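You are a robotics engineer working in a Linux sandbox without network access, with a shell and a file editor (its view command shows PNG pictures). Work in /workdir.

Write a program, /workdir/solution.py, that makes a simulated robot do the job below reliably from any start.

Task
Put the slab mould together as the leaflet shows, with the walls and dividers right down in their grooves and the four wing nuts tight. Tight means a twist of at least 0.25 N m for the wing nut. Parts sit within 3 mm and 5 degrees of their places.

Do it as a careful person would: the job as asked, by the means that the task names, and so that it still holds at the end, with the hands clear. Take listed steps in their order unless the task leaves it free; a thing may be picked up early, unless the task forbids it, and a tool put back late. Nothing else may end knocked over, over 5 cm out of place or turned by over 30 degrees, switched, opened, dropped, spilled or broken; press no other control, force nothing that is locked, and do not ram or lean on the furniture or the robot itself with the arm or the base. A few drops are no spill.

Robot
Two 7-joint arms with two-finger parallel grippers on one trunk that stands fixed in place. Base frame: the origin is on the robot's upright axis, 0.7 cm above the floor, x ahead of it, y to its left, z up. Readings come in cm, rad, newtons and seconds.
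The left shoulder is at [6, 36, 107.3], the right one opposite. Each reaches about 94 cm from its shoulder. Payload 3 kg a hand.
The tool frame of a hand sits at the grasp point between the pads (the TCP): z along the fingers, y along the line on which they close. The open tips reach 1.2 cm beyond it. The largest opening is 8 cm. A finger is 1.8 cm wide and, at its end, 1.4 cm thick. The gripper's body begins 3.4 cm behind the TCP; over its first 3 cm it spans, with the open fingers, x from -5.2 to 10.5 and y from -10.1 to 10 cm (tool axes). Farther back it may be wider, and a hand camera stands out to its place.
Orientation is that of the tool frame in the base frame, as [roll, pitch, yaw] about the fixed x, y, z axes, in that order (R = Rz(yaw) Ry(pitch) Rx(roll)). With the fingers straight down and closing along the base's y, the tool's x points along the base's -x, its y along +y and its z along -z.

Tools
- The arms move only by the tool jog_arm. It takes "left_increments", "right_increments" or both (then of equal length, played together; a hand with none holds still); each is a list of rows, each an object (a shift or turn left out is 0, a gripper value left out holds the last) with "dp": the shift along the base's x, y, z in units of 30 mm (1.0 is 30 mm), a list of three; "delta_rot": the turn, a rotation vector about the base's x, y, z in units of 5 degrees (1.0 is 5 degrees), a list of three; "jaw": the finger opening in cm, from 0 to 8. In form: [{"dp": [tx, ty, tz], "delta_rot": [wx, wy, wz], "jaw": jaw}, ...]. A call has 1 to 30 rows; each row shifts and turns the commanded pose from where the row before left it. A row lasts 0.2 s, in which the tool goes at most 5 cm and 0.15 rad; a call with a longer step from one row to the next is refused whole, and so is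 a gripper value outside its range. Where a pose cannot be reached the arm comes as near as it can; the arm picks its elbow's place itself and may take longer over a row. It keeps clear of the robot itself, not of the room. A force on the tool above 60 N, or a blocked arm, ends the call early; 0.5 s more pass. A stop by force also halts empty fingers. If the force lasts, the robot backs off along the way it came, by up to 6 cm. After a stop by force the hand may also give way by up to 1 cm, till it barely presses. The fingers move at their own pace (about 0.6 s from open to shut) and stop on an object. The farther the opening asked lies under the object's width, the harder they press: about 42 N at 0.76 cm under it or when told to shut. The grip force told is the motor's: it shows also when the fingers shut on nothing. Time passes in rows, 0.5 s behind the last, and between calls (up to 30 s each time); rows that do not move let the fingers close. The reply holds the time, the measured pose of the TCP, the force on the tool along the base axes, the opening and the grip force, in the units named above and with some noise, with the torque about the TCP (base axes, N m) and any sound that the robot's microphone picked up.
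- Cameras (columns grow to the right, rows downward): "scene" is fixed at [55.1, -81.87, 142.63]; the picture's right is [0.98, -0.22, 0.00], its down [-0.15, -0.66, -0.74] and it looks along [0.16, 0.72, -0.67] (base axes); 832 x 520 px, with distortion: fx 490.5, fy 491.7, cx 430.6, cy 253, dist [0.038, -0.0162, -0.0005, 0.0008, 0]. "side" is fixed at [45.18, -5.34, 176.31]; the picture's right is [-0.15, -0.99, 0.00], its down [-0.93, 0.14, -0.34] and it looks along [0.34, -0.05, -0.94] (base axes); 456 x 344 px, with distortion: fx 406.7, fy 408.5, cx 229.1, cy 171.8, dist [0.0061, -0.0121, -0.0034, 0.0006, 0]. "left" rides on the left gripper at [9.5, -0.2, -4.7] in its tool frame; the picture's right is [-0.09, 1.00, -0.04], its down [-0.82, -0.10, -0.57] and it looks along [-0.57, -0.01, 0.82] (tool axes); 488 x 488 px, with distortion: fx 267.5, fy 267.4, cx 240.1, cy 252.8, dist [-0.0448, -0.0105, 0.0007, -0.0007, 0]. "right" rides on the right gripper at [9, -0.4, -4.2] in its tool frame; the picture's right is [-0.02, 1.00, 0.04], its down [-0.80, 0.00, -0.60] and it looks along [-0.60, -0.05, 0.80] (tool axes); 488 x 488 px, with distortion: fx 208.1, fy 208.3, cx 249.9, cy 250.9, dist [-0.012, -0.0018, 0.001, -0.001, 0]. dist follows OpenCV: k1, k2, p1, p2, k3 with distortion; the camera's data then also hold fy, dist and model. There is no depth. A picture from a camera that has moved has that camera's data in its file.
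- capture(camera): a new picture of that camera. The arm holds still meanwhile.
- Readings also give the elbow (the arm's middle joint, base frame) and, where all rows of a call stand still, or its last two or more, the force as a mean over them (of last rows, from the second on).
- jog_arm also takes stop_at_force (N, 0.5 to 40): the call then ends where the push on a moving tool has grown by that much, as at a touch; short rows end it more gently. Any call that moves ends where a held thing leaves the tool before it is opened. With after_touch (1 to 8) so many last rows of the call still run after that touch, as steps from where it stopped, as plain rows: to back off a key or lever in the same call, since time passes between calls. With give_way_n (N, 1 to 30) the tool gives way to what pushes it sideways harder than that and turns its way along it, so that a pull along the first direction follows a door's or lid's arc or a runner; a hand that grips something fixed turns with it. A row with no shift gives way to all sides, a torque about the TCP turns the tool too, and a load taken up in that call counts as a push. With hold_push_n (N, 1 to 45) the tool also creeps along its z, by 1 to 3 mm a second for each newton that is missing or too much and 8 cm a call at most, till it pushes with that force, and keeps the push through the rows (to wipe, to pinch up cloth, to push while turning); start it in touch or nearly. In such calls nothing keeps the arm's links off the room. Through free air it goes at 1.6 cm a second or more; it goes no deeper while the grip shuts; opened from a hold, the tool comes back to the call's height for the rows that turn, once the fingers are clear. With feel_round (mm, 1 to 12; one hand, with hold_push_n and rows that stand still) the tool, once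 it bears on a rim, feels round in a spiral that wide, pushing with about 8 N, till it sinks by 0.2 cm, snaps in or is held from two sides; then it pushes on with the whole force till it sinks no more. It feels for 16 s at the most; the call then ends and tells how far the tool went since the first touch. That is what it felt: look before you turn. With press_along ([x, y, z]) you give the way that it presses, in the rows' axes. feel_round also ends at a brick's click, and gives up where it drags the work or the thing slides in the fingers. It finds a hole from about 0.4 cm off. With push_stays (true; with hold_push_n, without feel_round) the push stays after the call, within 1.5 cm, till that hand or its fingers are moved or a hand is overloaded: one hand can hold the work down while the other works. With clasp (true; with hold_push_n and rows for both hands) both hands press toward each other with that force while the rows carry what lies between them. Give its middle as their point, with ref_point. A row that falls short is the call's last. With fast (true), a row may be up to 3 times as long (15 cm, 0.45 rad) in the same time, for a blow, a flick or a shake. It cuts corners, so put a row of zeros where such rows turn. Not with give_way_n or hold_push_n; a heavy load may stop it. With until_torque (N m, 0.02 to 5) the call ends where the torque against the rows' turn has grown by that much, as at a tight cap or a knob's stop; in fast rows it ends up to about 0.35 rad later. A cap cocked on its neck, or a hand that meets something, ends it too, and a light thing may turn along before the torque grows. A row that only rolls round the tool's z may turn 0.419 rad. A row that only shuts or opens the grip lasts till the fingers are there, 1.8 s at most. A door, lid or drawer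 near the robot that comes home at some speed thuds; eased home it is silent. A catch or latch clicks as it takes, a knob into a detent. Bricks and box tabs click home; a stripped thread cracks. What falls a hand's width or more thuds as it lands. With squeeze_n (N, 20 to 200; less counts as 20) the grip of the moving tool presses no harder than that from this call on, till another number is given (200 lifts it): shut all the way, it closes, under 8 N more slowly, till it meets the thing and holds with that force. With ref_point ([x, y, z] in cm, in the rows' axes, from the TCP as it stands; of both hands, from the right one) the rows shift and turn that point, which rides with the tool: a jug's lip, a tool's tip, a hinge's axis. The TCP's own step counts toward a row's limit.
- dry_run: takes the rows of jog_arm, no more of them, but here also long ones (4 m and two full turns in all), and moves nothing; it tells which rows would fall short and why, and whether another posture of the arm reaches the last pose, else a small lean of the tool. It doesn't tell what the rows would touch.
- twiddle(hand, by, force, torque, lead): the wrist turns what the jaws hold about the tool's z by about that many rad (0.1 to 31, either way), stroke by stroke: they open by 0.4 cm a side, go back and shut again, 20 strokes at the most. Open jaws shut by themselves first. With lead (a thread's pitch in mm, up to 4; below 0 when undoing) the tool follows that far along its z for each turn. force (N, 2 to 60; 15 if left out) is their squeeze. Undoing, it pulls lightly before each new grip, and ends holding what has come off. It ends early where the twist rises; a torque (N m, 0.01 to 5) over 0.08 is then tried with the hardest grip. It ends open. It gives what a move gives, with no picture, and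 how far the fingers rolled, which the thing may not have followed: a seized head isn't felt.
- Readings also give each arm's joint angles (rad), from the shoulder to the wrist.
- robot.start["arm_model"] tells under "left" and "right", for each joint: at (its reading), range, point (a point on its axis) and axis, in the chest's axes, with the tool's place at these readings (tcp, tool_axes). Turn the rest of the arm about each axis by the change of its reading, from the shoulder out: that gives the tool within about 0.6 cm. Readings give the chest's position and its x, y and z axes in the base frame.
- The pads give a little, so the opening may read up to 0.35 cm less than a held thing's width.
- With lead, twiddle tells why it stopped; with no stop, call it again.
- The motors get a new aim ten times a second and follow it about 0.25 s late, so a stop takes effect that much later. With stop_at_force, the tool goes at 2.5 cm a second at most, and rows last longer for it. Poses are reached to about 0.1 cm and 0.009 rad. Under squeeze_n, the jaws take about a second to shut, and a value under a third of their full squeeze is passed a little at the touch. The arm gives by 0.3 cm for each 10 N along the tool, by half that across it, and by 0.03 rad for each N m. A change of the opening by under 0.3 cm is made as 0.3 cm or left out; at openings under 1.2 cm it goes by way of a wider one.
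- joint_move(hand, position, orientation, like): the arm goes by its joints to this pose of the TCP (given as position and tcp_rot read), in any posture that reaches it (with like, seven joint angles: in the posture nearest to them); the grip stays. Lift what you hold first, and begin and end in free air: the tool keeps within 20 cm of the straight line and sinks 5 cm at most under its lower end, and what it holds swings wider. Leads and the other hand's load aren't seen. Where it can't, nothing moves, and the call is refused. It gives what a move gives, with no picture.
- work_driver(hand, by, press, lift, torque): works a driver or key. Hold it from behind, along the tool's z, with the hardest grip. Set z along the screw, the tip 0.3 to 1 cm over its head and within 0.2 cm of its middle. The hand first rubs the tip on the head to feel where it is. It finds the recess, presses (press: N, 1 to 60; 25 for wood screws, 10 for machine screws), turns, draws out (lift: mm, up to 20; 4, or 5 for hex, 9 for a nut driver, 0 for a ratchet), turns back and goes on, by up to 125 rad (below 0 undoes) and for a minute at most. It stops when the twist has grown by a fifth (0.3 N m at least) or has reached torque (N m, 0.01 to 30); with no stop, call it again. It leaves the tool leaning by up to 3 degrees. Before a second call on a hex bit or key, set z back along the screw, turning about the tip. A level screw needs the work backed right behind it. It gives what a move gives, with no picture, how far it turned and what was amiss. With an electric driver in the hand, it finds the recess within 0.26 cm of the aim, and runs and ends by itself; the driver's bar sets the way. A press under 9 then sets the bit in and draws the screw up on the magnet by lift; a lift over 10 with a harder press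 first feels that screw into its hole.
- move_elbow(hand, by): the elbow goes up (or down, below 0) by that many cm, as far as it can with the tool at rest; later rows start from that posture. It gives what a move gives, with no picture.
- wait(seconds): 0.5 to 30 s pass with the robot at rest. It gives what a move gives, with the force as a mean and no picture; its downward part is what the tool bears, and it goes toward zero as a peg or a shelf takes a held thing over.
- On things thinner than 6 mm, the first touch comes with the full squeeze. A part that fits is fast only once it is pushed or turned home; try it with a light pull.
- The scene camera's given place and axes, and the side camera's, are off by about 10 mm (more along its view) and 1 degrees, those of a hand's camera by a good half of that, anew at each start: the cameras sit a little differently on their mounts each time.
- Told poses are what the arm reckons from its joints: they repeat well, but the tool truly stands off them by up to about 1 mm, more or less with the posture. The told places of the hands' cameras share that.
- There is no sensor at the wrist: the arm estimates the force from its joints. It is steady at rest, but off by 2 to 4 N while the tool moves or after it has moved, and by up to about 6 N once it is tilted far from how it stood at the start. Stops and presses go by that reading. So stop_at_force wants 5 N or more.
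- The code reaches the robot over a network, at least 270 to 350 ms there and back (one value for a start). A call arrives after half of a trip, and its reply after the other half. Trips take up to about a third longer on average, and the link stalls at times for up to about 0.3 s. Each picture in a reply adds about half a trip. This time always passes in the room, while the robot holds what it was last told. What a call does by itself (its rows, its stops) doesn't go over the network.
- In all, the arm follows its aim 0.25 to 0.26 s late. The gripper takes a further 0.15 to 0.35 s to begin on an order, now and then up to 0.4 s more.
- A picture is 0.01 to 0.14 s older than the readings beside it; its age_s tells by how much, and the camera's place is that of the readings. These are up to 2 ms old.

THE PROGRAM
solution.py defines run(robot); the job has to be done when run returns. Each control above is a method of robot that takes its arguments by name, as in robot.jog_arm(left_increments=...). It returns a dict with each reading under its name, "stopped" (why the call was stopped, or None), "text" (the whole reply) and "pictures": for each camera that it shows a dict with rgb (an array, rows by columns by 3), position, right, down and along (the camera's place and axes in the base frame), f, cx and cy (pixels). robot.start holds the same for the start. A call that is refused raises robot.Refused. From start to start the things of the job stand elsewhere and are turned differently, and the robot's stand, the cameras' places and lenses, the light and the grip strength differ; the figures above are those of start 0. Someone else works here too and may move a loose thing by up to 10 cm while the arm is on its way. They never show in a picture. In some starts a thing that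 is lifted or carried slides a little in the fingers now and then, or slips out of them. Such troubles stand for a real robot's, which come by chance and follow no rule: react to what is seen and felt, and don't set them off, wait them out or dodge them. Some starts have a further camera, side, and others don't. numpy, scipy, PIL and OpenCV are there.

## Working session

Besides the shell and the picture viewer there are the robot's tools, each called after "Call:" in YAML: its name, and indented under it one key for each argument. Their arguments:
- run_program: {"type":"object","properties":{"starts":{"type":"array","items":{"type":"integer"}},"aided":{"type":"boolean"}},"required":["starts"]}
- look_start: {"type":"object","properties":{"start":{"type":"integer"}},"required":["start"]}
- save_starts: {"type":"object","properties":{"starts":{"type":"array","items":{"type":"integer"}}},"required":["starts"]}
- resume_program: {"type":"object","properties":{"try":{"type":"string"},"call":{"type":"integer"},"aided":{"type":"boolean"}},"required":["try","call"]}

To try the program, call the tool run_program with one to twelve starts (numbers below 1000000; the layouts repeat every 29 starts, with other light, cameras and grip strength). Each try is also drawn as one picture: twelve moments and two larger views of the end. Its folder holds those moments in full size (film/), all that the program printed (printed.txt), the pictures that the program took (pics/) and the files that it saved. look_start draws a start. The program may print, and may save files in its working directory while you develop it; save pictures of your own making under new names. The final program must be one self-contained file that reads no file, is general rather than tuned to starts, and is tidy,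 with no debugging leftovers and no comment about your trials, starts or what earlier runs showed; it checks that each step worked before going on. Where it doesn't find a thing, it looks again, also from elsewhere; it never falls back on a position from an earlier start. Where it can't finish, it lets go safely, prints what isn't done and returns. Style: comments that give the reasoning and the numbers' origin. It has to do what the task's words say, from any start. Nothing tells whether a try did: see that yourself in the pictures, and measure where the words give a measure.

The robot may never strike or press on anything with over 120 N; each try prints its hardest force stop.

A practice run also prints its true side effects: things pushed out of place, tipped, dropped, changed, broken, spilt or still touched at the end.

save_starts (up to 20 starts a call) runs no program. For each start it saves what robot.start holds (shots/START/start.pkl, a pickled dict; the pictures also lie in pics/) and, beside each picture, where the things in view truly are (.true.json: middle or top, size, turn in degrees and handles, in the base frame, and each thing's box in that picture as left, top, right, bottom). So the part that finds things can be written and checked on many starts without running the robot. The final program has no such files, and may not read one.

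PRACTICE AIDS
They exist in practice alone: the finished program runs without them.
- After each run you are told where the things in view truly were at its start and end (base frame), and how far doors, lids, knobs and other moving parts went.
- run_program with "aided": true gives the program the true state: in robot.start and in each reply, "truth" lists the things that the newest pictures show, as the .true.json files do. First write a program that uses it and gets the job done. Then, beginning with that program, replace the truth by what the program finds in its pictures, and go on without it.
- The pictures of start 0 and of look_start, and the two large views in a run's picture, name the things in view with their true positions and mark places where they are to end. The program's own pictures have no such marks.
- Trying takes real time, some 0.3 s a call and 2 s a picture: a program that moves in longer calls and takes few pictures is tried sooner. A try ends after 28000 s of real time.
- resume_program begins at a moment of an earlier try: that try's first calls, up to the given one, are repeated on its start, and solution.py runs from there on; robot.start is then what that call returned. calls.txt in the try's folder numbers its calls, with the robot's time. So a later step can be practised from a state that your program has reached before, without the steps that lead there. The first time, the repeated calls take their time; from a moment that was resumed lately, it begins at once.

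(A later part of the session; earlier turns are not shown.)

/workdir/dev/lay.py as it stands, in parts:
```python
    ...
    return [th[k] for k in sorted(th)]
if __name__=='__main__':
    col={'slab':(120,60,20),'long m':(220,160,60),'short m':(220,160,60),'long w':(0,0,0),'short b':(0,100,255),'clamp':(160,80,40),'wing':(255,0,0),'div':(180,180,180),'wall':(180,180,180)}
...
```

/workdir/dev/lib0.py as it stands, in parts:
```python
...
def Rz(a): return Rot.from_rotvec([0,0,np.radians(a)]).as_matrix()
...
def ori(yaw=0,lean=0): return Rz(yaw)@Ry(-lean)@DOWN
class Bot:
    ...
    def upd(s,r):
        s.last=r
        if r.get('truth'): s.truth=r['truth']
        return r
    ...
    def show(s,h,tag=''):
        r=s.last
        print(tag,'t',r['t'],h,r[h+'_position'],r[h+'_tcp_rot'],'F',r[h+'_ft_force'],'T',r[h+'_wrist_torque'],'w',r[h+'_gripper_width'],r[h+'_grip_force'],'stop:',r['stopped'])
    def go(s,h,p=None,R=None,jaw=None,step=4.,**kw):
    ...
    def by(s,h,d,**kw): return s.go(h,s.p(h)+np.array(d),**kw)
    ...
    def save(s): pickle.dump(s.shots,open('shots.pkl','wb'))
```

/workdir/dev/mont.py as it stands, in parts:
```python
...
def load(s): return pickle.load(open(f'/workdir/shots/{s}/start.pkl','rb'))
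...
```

Call:
run_program:
  starts: [0]
  aided: true

```text
start 0: the program ran to its end; ended at 64 s after 40 calls; force stops 0; side effects: none; picture: runs/003_start0/film.png
truly, at the start (base frame, cm): slab mould base middle [79.1, -11.7, 78.0], turned -95.0 degrees; long mould wall middle [77.3, 27.8, 76.9], turned 178.0 degrees; short mould wall middle [82.8, 17.2, 76.9], turned 178.0 degrees; long white divider middle [69.1, -29.8, 76.5], turned 174.0 degrees; short blue divider middle [68.3, -38.0, 76.5], turned 174.0 degrees; clamp bar middle [54.7, -27.5, 74.7], turned -95.0 degrees; long mould wall middle [77.1, 22.9, 76.9], turned 178.0 degrees; short mould wall middle [84.0, 12.2, 76.9], turned -2.0 degrees; long white divider middle [68.9, -32.6, 76.5], turned 173.0 degrees; short blue divider middle [67.9, -42.1, 76.5], turned 174.0 degrees; clamp bar middle [67.9, -49.0, 74.7], turned -180.0 degrees; wing nut middle [72.0, 19.4, 75.1], turned -122.0 degrees; wing nut middle [70.6, 11.0, 75.1], turned 134.0 degrees; wing nut middle [66.3, 19.0, 75.1], turned -111.0 degrees; wing nut middle [62.9, 9.4, 74.1], turned 157.0 degrees; divider board middle [68.2, -39.5, 74.4], turned -96.0 degrees
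truly, at the end (base frame, cm): slab mould base middle [79.1, -11.7, 78.0], turned -95.0 degrees; long mould wall middle [77.3, 27.8, 76.9], turned 178.0 degrees; short mould wall middle [82.8, 17.2, 76.9], turned 178.0 degrees; long white divider middle [69.1, -29.8, 76.5], turned 174.0 degrees; short blue divider middle [68.3, -38.0, 76.5], turned 174.0 degrees; clamp bar middle [54.7, -27.5, 74.7], turned -95.0 degrees; long mould wall middle [77.1, 22.9, 76.9], turned 178.0 degrees; short mould wall middle [84.0, 12.2, 76.9], turned -2.0 degrees; long white divider middle [68.9, -32.6, 76.5], turned 173.0 degrees; short blue divider middle [67.9, -42.1, 76.5], turned 174.0 degrees; clamp bar middle [67.9, -49.0, 74.7], turned -180.0 degrees; wing nut middle [72.0, 19.4, 75.1], turned -122.0 degrees; wing nut middle [70.6, 11.0, 75.1], turned 134.0 degrees; wing nut middle [66.3, 19.0, 75.1], turned -111.0 degrees; wing nut middle [62.9, 9.4, 74.1], turned 157.0 degrees; divider board middle [68.2, -39.5, 74.4], turned -96.0 degrees
.05, -0.02, 84.97] [-3.138, 0.0, 1.573] F [1.0, 1.4, 0.4] T [-0.15, 0.35, -0.02] w 7.99 0.2 stop: None
 t 38.8 left [72.03, -5.08, 95.13] [-3.138, 0.004, -3.137] F [0.4, 1.1, 0.7] T [-0.02, 0.34, -0.19] w 7.99 0.0 stop: None
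 t 41.2 left [82.93, -2.98, 95.94] [3.14, 0.43, 3.053] F [-2.3, 2.9, 0.4] T [-0.43, -0.09, -0.13] w 7.99 0.1 stop: None
t: 41.2
left_position: [82.93, -2.98, 95.94]
left_tcp_rot: [3.14, 0.43, 3.053]
left_ft_force: [-2.3, 2.9, 0.4]
left_wrist_torque: [-0.43, -0.09, -0.13]
left_gripper_width: 7.99
left_grip_force: 0.1
left_joint angles: [0.508, 1.023, -0.028, 0.89, -0.194, 0.843, 0.511]
left_elbow: [33.4, 20.99, 116.72]
right_position: [44.89, -29.07, 101.87]
right_tcp_rot: [3.141, 0.0, 3.14]
right_ft_force: [2.0, -0.9, 0.8]
right_wrist_torque: [0.24, 0.15, 0.04]
right_gripper_width: 7.99
right_grip_force: 0.0
right_joint angles: [0.093, -0.4, 0.084, 2.63, 0.042, 0.911, 0.145]
right_elbow: [1.21, -35.7, 139.59]
left joints allow a turn about the tool's z of: [4.363, -1.745]
chest position: [0.02, -0.01, 107.32]
chest axes: [[1.0, 0.0, -0.0001], [0.0, 1.0, 0.0], [0.0001, 0.0, 1.0]]
 t 42.9 left [84.03, -3.0, 90.06] [-3.14, 0.525, 3.056] F [-0.5, 5.0, 0.6] T [-0.48, 0.14, -0.37] w 7.99 0.0 stop: None
t: 42.9
left_position: [84.03, -3.0, 90.06]
left_tcp_rot: [-3.14, 0.525, 3.056]
left_ft_force: [-0.5, 5.0, 0.6]
left_wrist_torque: [-0.48, 0.14, -0.37]
left_gripper_width: 7.99
left_grip_force: 0.0
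left_joint angles: [0.524, 1.103, -0.075, 0.937, -0.236, 0.632, 0.578]
left_elbow: [33.9, 20.59, 114.19]
right_position: [44.87, -29.07, 101.88]
right_tcp_rot: [3.141, 0.0, 3.14]
right_ft_force: [1.4, -1.8, 1.5]
right_wrist_torque: [0.32, -0.01, 0.02]
right_gripper_width: 7.99
right_grip_force: 0.0
right_joint angles: [0.093, -0.4, 0.084, 2.63, 0.042, 0.911, 0.145]
right_elbow: [1.21, -35.7, 139.59]
left joints allow a turn about the tool's z of: [4.363, -1.745]
chest position: [-0.01, -0.01, 107.32]
chest axes: [[1.0, 0.0, 0.0002], [0.0, 1.0, 0.0], [-0.0002, 0.0, 1.0]]
 t 49.0 right [70.01, -36.0, 95.0] [3.14, -0.349, -3.138] F [1.2, -0.9, 0.1] T [0.29, -0.08, -0.2] w 7.99 0.0 stop: None
 t 52.8 right [67.99, -38.01, 82.98] [-3.142, -0.002, -1.573] F [1.4, 0.1, 0.5] T [0.13, 0.12, 0.01] w 7.99 0.2 stop: None
 t 58.6 right [87.94, -16.98, 96.14] [-3.136, 0.436, -3.138] F [-0.3, 0.8, 2.6] T [0.0, 0.04, 0.09] w 7.99 0.1 stop: None
 t 60.8 right [89.02, -17.05, 87.99] [-3.142, 0.524, -3.141] F [0.8, 1.5, 1.6] T [0.16, 0.14, 0.11] w 7.99 0.1 stop: None
```

```bash
cd /workdir; ls runs/003_start0 runs/003_start0/*/ | head -80; sed -n 2,50p runs/003_start0/printed.txt | cut -c1-700 | grep -v "^left_\|^right_\|^chest" | head -12; head -c 600 runs/003_start0/printed.txt; head -5 runs/003_start0/calls.txt
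cat > dev/view.py <<'E'
import sys,pickle,numpy as np,cv2
from PIL import Image
def sheet(ims,out,cols=3,sz=None):
    if sz: ims=[cv2.resize(i,(sz,int(sz*i.shape[0]/i.shape[1])),interpolation=cv2.INTER_CUBIC if sz>i.shape[1] else cv2.INTER_AREA) for i in ims]
    H=max(i.shape[0] for i in ims);W=max(i.shape[1] for i in ims)
    ims=[np.pad(i,((0,H-i.shape[0]),(0,W-i.shape[1]),(0,0))) for i in ims]
    cols=min(cols,len(ims))
    while len(ims)%cols: ims.append(ims[0]*0)
    Image.fromarray(np.vstack([np.hstack(ims[i:i+cols]) for i in range(0,len(ims),cols)])).save(out)
if __name__=='__main__':
    S=pickle.load(open(sys.argv[1]+'/shots.pkl','rb'))
    idx=eval(sys.argv[2]); sz=int(sys.argv[3]) if len(sys.argv)>3 else None; cols=int(sys.argv[4]) if len(sys.argv)>4 else 3
    ims=[]
    for i in idx:
        im=S[i]['rgb']
        im=np.ascontiguousarray(im[::-1,::-1] if S[i]['cam'] in('left','right') else im).copy()
        cv2.putText(im,f"{i} {S[i].get('tag','')}",(5,im.shape[0]-8),0,.5,(255,0,0),1); ims.append(im)
    sheet(ims,'/workdir/dev/v.png',cols,sz)
E
python3 dev/view.py runs/003_start0 "range(0,9)" 600
```

```text
runs/003_start0:
calls.txt
film
film.png
pics
printed.txt
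shots.pkl
solution.py

runs/003_start0/film/:
00_0s.png
01_6s.png
02_13s.png
03_21s.png
04_26s.png
05_31s.png
06_39s.png
07_47s.png
08_53s.png
09_59s.png
10_64s.png
11_64s.png

runs/003_start0/pics/:
000_left.json
000_left.png
000_right.json
000_right.png
000_scene.json
000_scene.png
000_side.json
000_side.png
002_left.json
002_left.png
004_left.json
004_left.png
007_left.json
007_left.png
010_left.json
010_left.png
013_left.json
013_left.png
015_left.json
015_left.png
019_left.json
019_left.png
022_left.json
022_left.png
026_left.json
026_left.png
028_left.json
028_left.png
031_left.json
031_left.png
033_left.json
033_left.png
035_left.json
035_left.png
039_right.json
039_right.png
042_right.json
042_right.png
046_right.json
046_right.png
048_right.json
048_right.png
1.0627400875091553 dict_keys(['stopped', 'text', 't', 'left_position', 'left_tcp_rot', 'left_ft_force', 'left_wrist_torque', 'left_gripper_width', 'left_grip_force', 'left_joint angles', 'left_elbow', 'right_position', 'right_tcp_rot', 'right_ft_force', 'right_wrist_torque', 'right_gripper_width', 'right_grip_force', 'right_joint angles', 'right_elbow', "left joints allow a turn about the tool's z of", 'chest position', 'chest axes', 'truth', 'pictures']) t: 2.1
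left joints allow a turn about the tool's z of: [4.189, -1.92]
0.6470661163330078 dict_keys(['stopped', 'text', 'taken', 'truth', 'pictures']) taken
 t 4.3 left [71.98, 20.02, 86.15] [3.14, -0.003, -3.138] F [0.1, 0.7, 1.8] T [-0.01, 0.24, -0.12] w 7.99 0.1 stop: None
 t 6.5 left [64.02, 10.0, 79.02] [-3.142, 0.009, 3.138] F [-0.3, 2.8, 1.1] T [-0.4, 0.21, -0.22] w 7.99 0.0 stop: None
 t 10.9 left [67.97, 23.99, 83.99] [-3.14, -0.003, -2.089] F [-0.6, 0.0, 0.8] T [0.13, 0.23, -0.24] w 7.99 0.0 stop: None
 t 13.2 left [78.02, 21.96, 83.98] [3.138, 0.0, -1.572] F [-1.1, 1.1, -0.1] T [-0.11, 0.25, -0.09] w 7.99 0.1 stop: None
 t 16.0 left [83.0, 14.07, 84.12] [-3.138, 0.0, -1.574] F [0.6, 1.7, 0.0] T [-0.25, 0.24, -0.15] w 7.99 0.1 stop: None
 t 23.8 left [81.94, 13.96, 84.07] [-3.136, -0.004, 1.567] F [-2.3, 2.9, -0.3] T [-0.37, -0.03, -0.13] w 7.99 0.1 stop: None
 t 25.8 left [73.99, 21.98, 84.0] [3.134, 0.0, 1.571] F [1.7, 0.5, 0.3] T [-0.18, 0.47, -0.12] w 7.99 0.1 stop: None
 t 31.3 left [72.03, -0.0, 84.98] [-3.14, -0.004, 3.14] F [-0.5, 2.5, 0.2] T [-0.12, 0.34, -0.16] w 7.99 0.0 stop: None
 t 35.1 left [72.05, -0.02, 84.97] [-3.138, 0.0, 1.573] F [1.0, 1.4, 0.4] T [-0.15, 0.35, -0.02] w 7.99 0.2 stop: None
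[{'name': 'slab mould base', 'centre': [79.1, -11.7, 78.0], 'size': [29.0, 22.8, 9.3], 'yaw': -95.0, 'tilt': 0, 'foot_top_z': [73.3, 82.6]}, {'name': 'long mould wall', 'centre': [77.3, 27.8, 76.9], 'size': [26.4, 1.2, 5.5], 'yaw': 178.0, 'tilt': 0, 'foot_top_z': [74.1, 79.6]}, {'name': 'short mould wall', 'centre': [82.8, 17.2, 76.9], 'size': [15.9, 1.2, 5.5], 'yaw': 178.0, 'tilt': 0, 'foot_top_z': [74.1, 79.6]}, {'name': 'long white divider', 'centre': [69.1, -29.8, 76.5], 'size': [21.8, 0.4, 4.8], 'yaw': 174.0, 'tilt': 0, 'foot_top_z': [74.1, 78.9]}, {'name': 'short blue divider', 'centre':1 2.1 s jog_arm
2 2.5 s capture
3 4.3 s jog_arm
4 4.6 s capture
5 6.5 s jog_arm
```

View /workdir/dev/v.png

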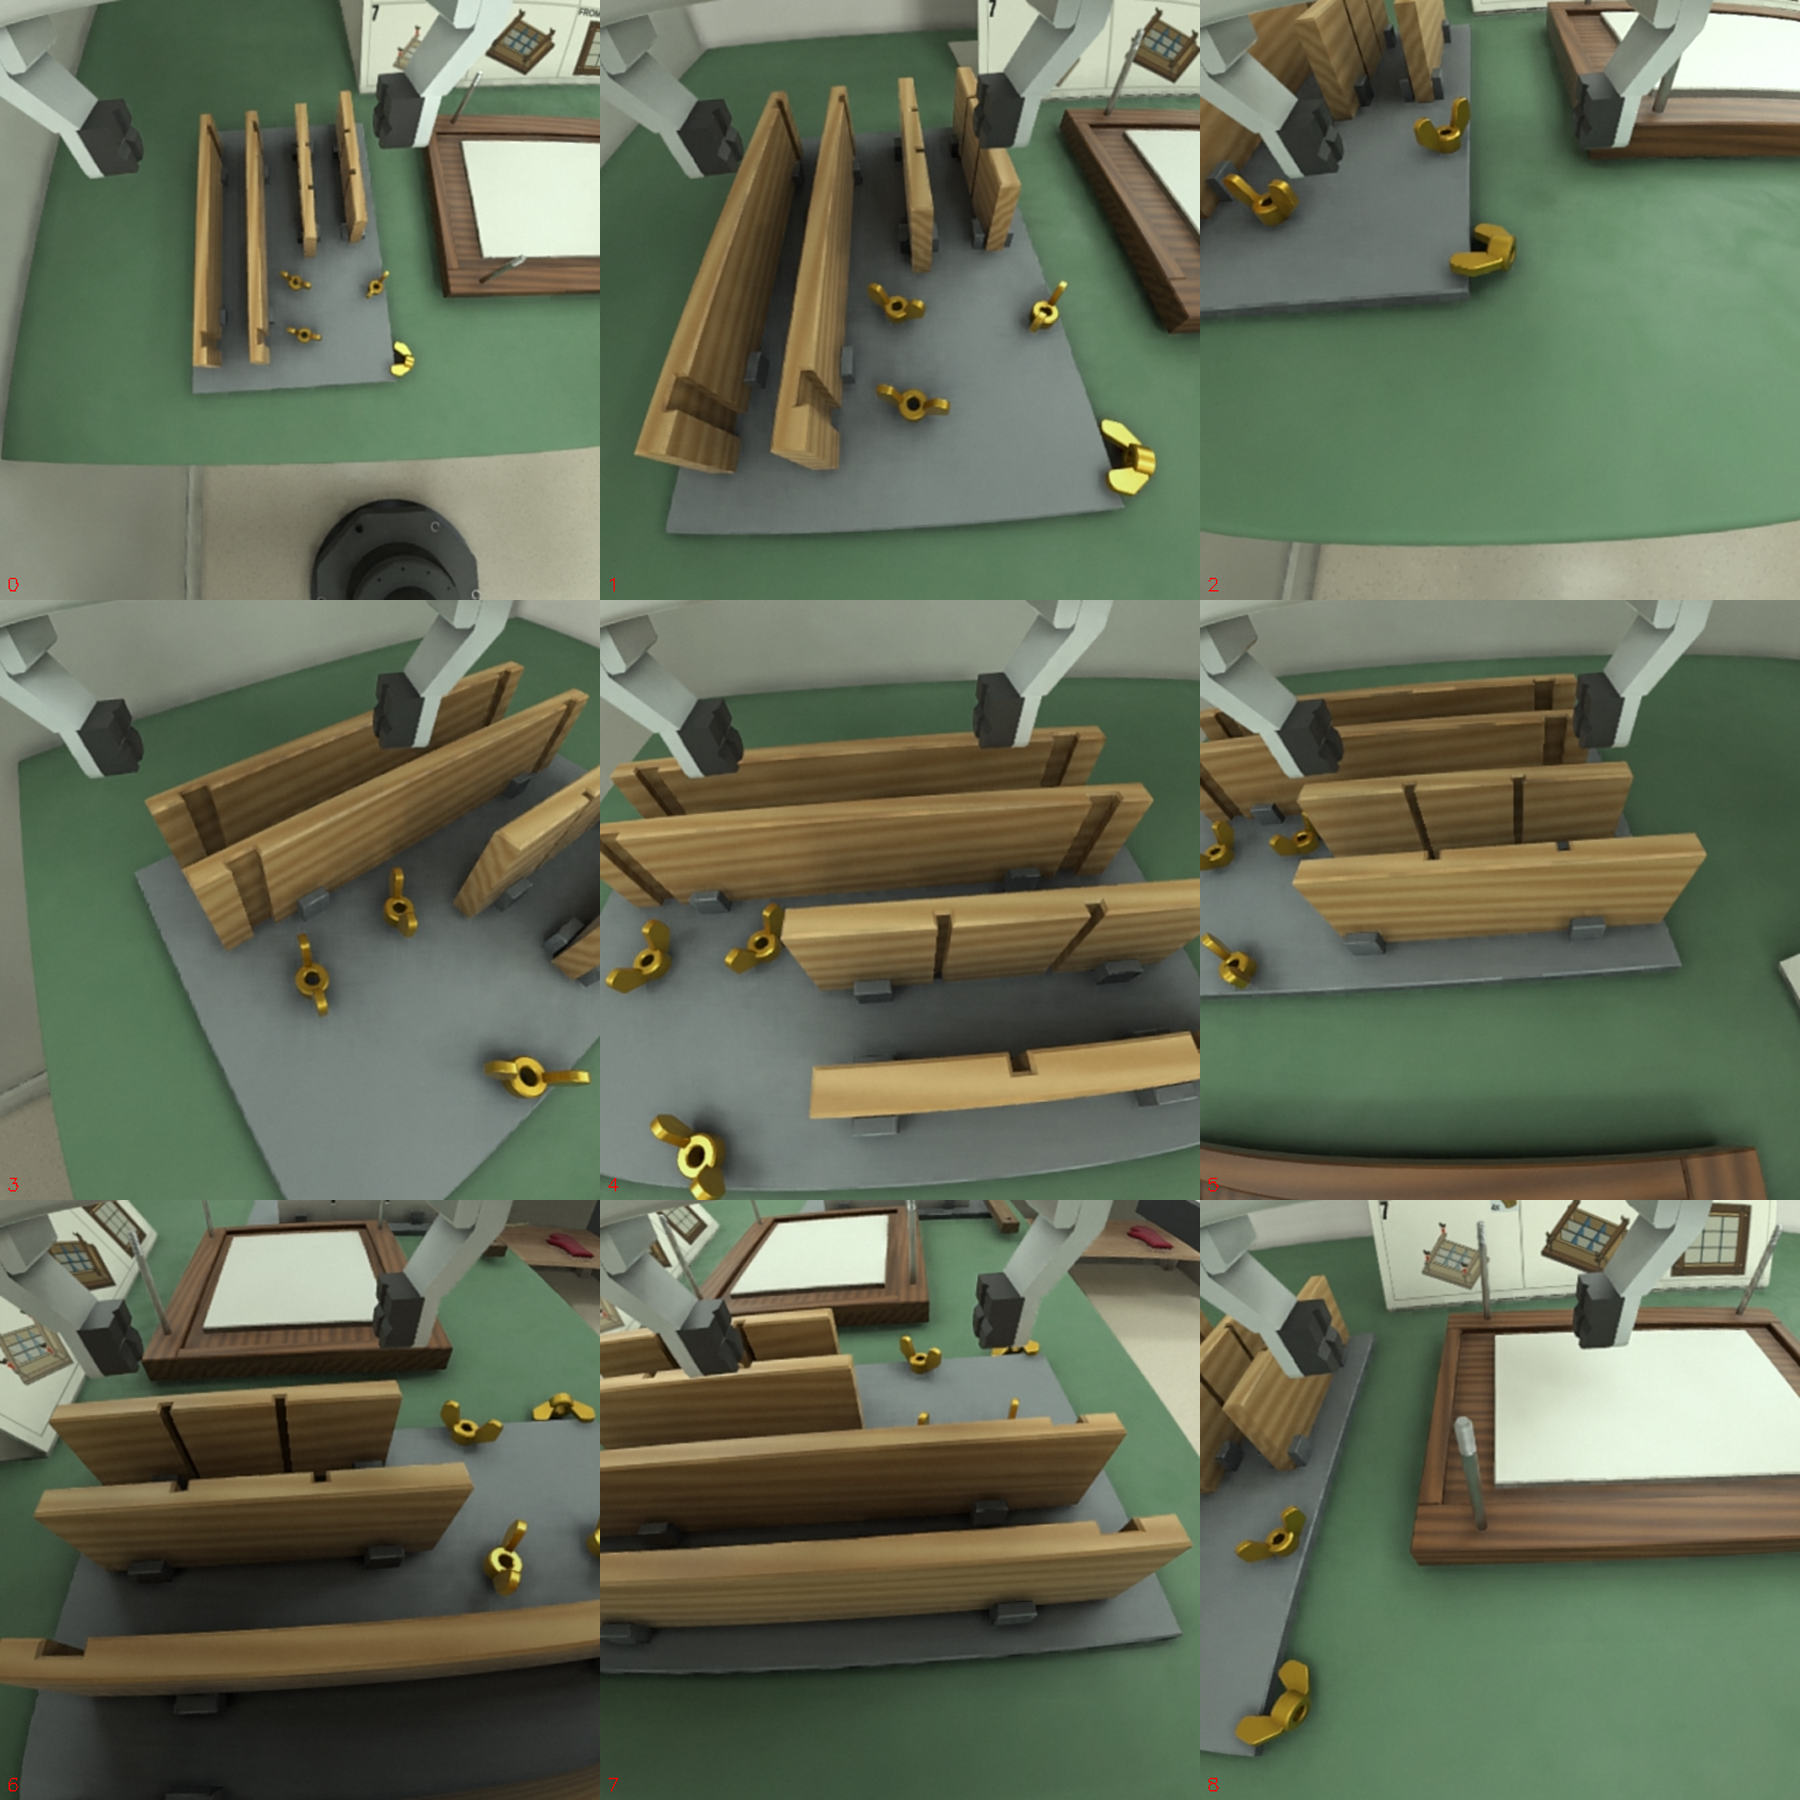

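```bash
cd /workdir && python3 dev/view.py runs/003_start0 "[9,10,13,14,15,16]" 700
```

```text
(no output)
```

View /workdir/dev/v.png

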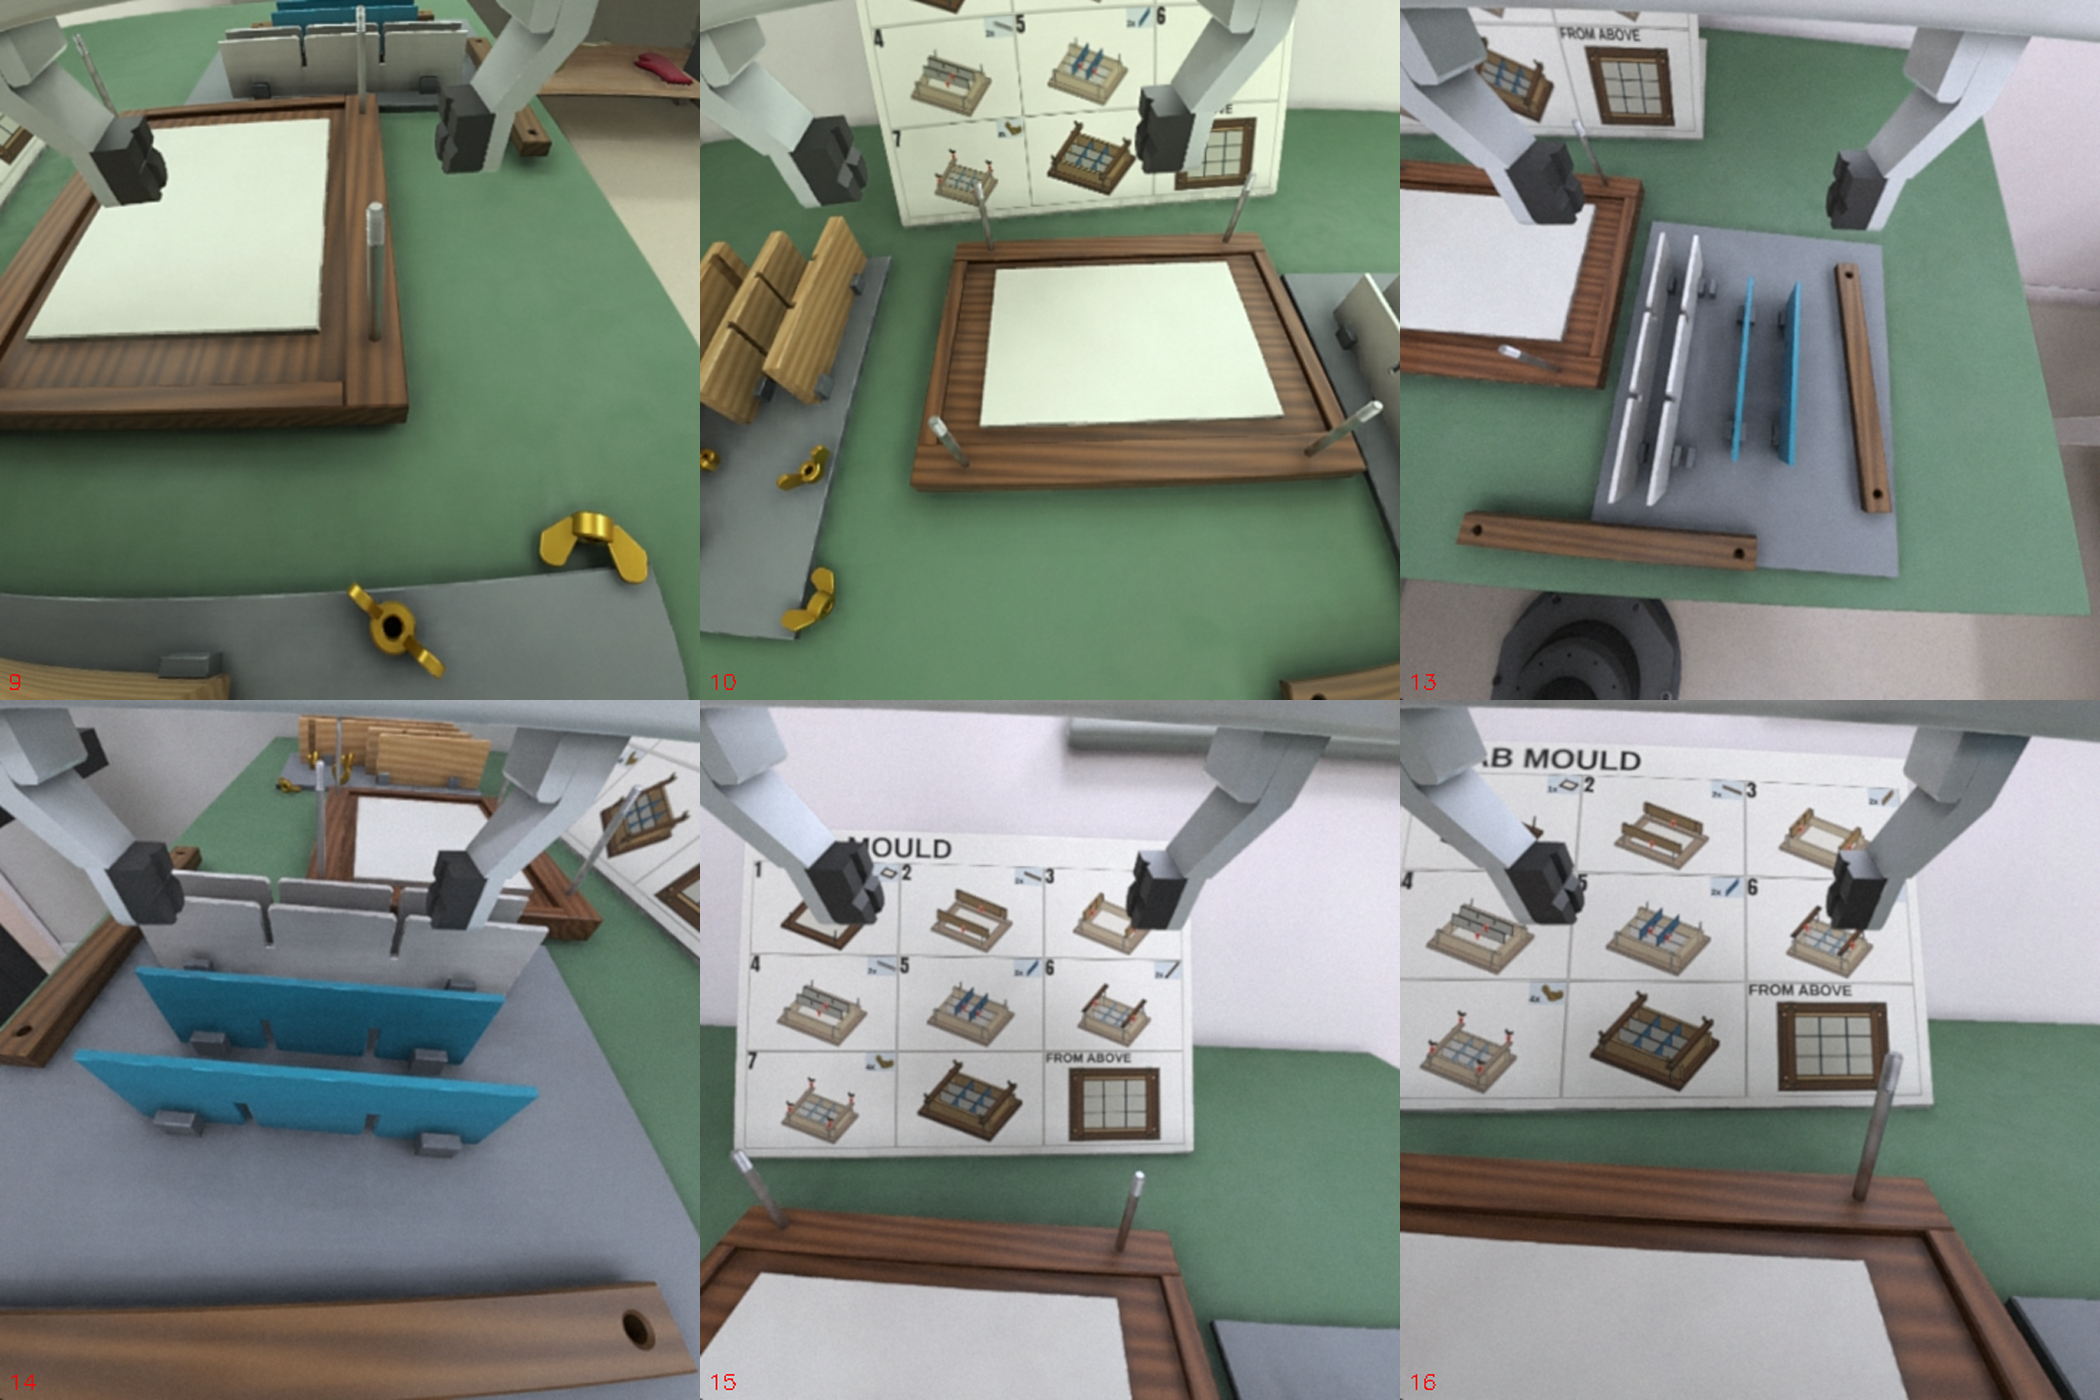

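```bash
cd /workdir && python3 dev/view.py runs/003_start0 "[11,12]" 900 2
```

```text
(no output)
```

View /workdir/dev/v.png

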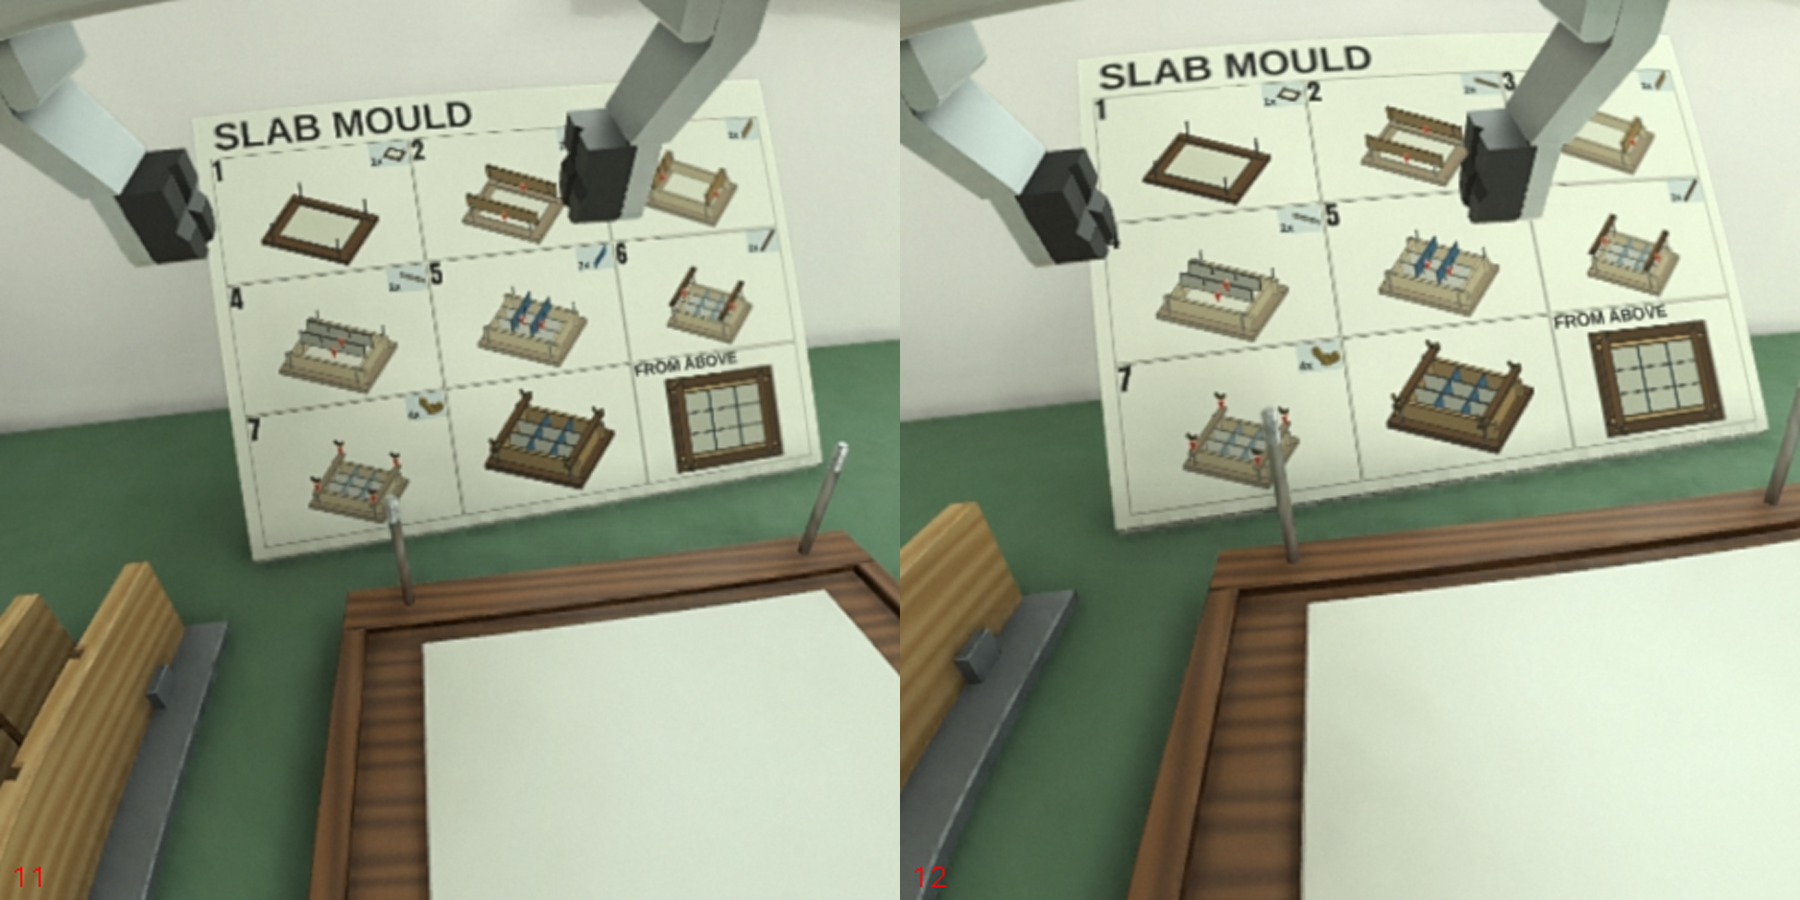

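View /workdir/runs/003_start0/film.png

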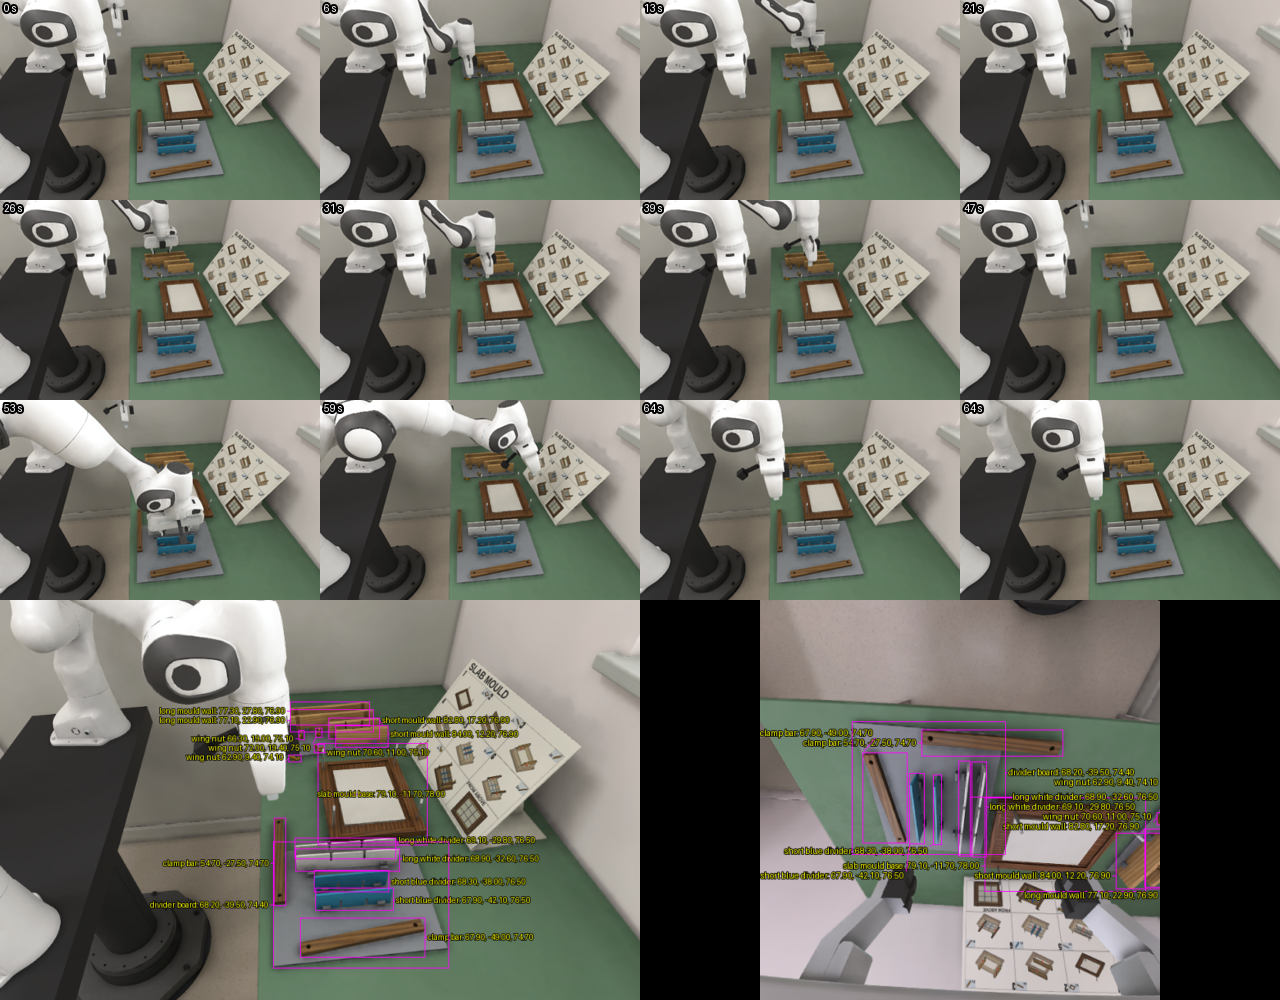

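```bash
cd /workdir && cat > dev/e2.py <<'E'
def run(robot):
    b=Bot(robot)
    B=[t for t in b.truth if t['name'].startswith('slab')][0]
    c=np.array(B['centre']); z0=B['foot_top_z'][0]
    def cap(h):
        b.cap(h); b.shots[-1]['q']=b.last[h+'_joint angles']
    for h,sg in(('left',1),('right',-1)):
        o='right' if h=='left' else 'left'
        b.go(o,[45,-sg*45,102],ori(0,0))
        for p,yaw,lean in (([70,-5,95],0,0),([70,-5,95],-35*sg,0),([70,-5,95],-70*sg,0),([70,-5,95],35*sg,0),([70,-5,95],-110*sg,0),([70,-5,95],-150*sg,0),([70,-5,87],-90*sg,0),([70,-5,87],-45*sg,0),([70,-5,87],0,0),([64,-5,100],0,-15),([78,-10,88],0,20),([66,-5+12*sg,90],-30*sg,-10),([76,-5+12*sg,90],-80*sg,0),([64,-5-7*sg,90],20*sg,10)):
            b.go(h,p,ori(yaw,lean)); b.show(h); cap(h)
        b.go(h,[70,-5,95],ori(0,0))
        for j in (4,1.5,0):
            b.go(h,jaw=j); cap(h); b.show(h)
        b.go(h,jaw=4)
        b.go(h,[45,sg*45,102],ori(0,0))
    b.save()
    R=Rz(B['yaw'])
    st=sorted([c+R@np.array([i*11.1,j*10.1,0]) for i in(1,-1) for j in (1,-1)],key=lambda p:p[0])[:2]
    st=sorted(st,key=lambda p:-p[1])
    for h,s,y in zip(('left','right'),st,(-90,90)):
        b.go(h,[s[0],s[1],z0+15],ori(y,0),jaw=4)
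        b.go(h,[s[0],s[1],z0+6],ori(y,0),stop_at_force=10); b.show(h)
    for h in('left','right'):
        b.go(h,jaw=0); b.show(h); cap(h)
    for i in range(4):
        rows=[{'dp':[-.3/3,.15/3,0]}]*10
        b.upd(robot.jog_arm(left_increments=rows,right_increments=rows,stop_at_force=25)); b.show('left'); b.show('right')
        if b.last['stopped']: break
    for h in('left','right'):
        b.go(h,jaw=3); b.by(h,[0,0,12])
    b.save()
E
cat dev/lib0.py dev/e2.py > solution.py
```

```text
(no output)
```

Call:
run_program:
  starts: [0]
  aided: true

```text
start 0: the program ran to its end; ended at 160 s after 92 calls; force stops 0; side effects: none; picture: runs/004_start0/film.png
truly, at the start (base frame, cm): slab mould base middle [79.1, -11.7, 78.0], turned -95.0 degrees; long mould wall middle [77.3, 27.8, 76.9], turned 178.0 degrees; short mould wall middle [82.8, 17.2, 76.9], turned 178.0 degrees; long white divider middle [69.1, -29.8, 76.5], turned 174.0 degrees; short blue divider middle [68.3, -38.0, 76.5], turned 174.0 degrees; clamp bar middle [54.7, -27.5, 74.7], turned -95.0 degrees; long mould wall middle [77.1, 22.9, 76.9], turned 178.0 degrees; short mould wall middle [84.0, 12.2, 76.9], turned -2.0 degrees; long white divider middle [68.9, -32.6, 76.5], turned 173.0 degrees; short blue divider middle [67.9, -42.1, 76.5], turned 174.0 degrees; clamp bar middle [67.9, -49.0, 74.7], turned -180.0 degrees; wing nut middle [72.0, 19.4, 75.1], turned -122.0 degrees; wing nut middle [70.6, 11.0, 75.1], turned 134.0 degrees; wing nut middle [66.3, 19.0, 75.1], turned -111.0 degrees; wing nut middle [62.9, 9.4, 74.1], turned 157.0 degrees; divider board middle [68.2, -39.5, 74.4], turned -96.0 degrees
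truly, at the end (base frame, cm): slab mould base middle [67.1, -5.9, 78.0], turned -95.0 degrees; long mould wall middle [77.3, 28.0, 76.9], turned 177.0 degrees; short mould wall middle [82.7, 17.4, 76.9], turned 177.0 degrees; long white divider middle [69.1, -29.8, 76.5], turned 174.0 degrees; short blue divider middle [68.3, -38.0, 76.5], turned 174.0 degrees; clamp bar middle [54.6, -27.5, 74.7], turned -81.0 degrees; long mould wall middle [77.1, 23.1, 76.9], turned 177.0 degrees; short mould wall middle [83.8, 12.3, 76.9], turned -3.0 degrees; long white divider middle [68.9, -32.6, 76.5], turned 173.0 degrees; short blue divider middle [67.9, -42.1, 76.5], turned 174.0 degrees; clamp bar middle [67.9, -49.0, 74.7], turned -180.0 degrees; wing nut middle [71.9, 19.7, 75.1], turned -122.0 degrees; wing nut middle [70.4, 11.3, 75.1], turned 134.0 degrees; wing nut middle [66.3, 19.4, 75.1], turned -111.0 degrees; wing nut middle [62.5, 10.3, 74.1], turned 142.0 degrees; wall board middle [76.9, 20.2, 74.4], turned -93.0 degrees
] T [0.36, 0.17, 0.07] w 7.99 0.1 stop: None
 t 93.0 right [64.01, -5.01, 100.04] [-3.137, -0.256, 3.14] F [0.7, -1.0, -0.9] T [0.16, -0.03, -0.09] w 7.99 0.0 stop: None
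 t 95.5 right [77.89, -9.97, 87.97] [3.138, 0.344, 3.14] F [0.2, 0.5, 0.7] T [0.13, 0.0, -0.15] w 7.99 0.0 stop: None
 t 98.0 right [66.05, -17.04, 90.01] [-3.138, -0.166, -2.611] F [1.8, -0.8, 0.0] T [0.23, 0.3, -0.21] w 7.99 0.1 stop: None
 t 100.8 right [76.07, -16.94, 90.03] [3.136, -0.005, -1.743] F [0.9, -0.2, 0.1] T [0.39, -0.09, -0.08] w 7.99 0.1 stop: None
 t 104.9 right [64.0, 1.99, 89.95] [-3.14, 0.171, 2.784] F [0.1, -1.1, -0.8] T [0.17, -0.12, -0.04] w 7.99 0.0 stop: None
 t 108.5 right [69.93, -4.97, 95.07] [3.138, 0.001, -3.14] F [1.2, -0.9, 0.2] T [0.24, 0.07, -0.01] w 4.0 0.1 stop: None
 t 110.5 right [69.92, -4.95, 95.03] [3.136, 0.001, -3.14] F [0.7, -0.6, 0.0] T [0.25, 0.06, -0.06] w 1.49 0.0 stop: None
 t 112.3 right [69.93, -4.92, 95.05] [3.136, 0.001, -3.14] F [0.7, -0.2, -0.1] T [0.09, 0.09, -0.08] w 0.0 32.2 stop: None
 t 127.9 left [69.92, 0.11, 79.21] [3.141, 0.004, 1.569] F [0.5, 2.8, -0.1] T [-0.48, 0.42, -0.07] w 4.0 0.0 stop: None
 t 137.2 right [68.07, -21.92, 79.21] [-3.14, -0.004, -1.574] F [0.0, -0.4, 2.9] T [0.1, -0.01, -0.04] w 4.0 0.0 stop: None
 t 139.1 left [69.9, 0.1, 79.23] [3.141, 0.005, 1.569] F [-0.1, 1.7, 1.2] T [-0.17, 0.42, -0.17] w 0.59 41.8 stop: None
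 t 141.3 right [68.09, -21.91, 79.22] [-3.14, -0.005, -1.572] F [1.5, 0.9, 2.9] T [0.25, 0.04, 0.1] w 0.59 42.2 stop: None
 t 144.7 left [67.02, 1.58, 79.25] [-3.141, 0.007, 1.569] F [4.5, -2.0, 1.3] T [0.0, 0.68, -0.09] w 0.59 42.3 stop: None
 t 144.7 right [65.05, -20.43, 79.21] [3.142, -0.004, -1.575] F [3.9, -0.8, 2.1] T [0.24, 0.16, -0.22] w 0.59 41.9 stop: None
 t 147.6 left [63.99, 3.1, 79.24] [-3.141, 0.007, 1.569] F [3.9, -1.0, -0.8] T [0.12, 0.26, 0.02] w 0.59 42.2 stop: None
 t 147.6 right [62.06, -18.91, 79.22] [3.141, -0.004, -1.573] F [2.2, -0.2, 3.3] T [0.08, -0.14, -0.07] w 0.59 42.2 stop: None
 t 150.4 left [61.0, 4.59, 79.26] [-3.141, 0.007, 1.569] F [3.5, -0.9, 1.6] T [-0.29, 0.37, -0.02] w 0.59 41.6 stop: None
 t 150.4 right [59.06, -17.39, 79.22] [3.141, -0.004, -1.571] F [4.2, -1.7, 1.1] T [0.28, 0.01, -0.05] w 0.59 42.0 stop: None
 t 153.3 left [58.05, 6.03, 79.27] [-3.141, 0.007, 1.569] F [6.3, -3.3, 0.2] T [0.4, 0.57, 0.17] w 0.59 42.2 stop: None
 t 153.3 right [56.05, -15.93, 79.22] [3.141, -0.004, -1.573] F [2.7, -2.7, 3.7] T [0.6, 0.35, 0.03] w 0.59 42.0 stop: None
```

```bash
cd /workdir && python3 - <<'E'
import pickle,sys,numpy as np,cv2
sys.path.insert(0,'dev')
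from view import sheet
S=pickle.load(open('runs/004_start0/shots.pkl','rb'))
ims=[]
for i in (13,14,15,31,32,35):
    im=S[i]['rgb'][::-1,::-1]
    x0=30 if i==13 else 110
    c=im[30:200,x0:x0+220].astype(float)/255
    ims.append((c**.6*255).astype(np.uint8))
sheet(ims,'dev/v.png',3,660)
E
```

```text
(no output)
```

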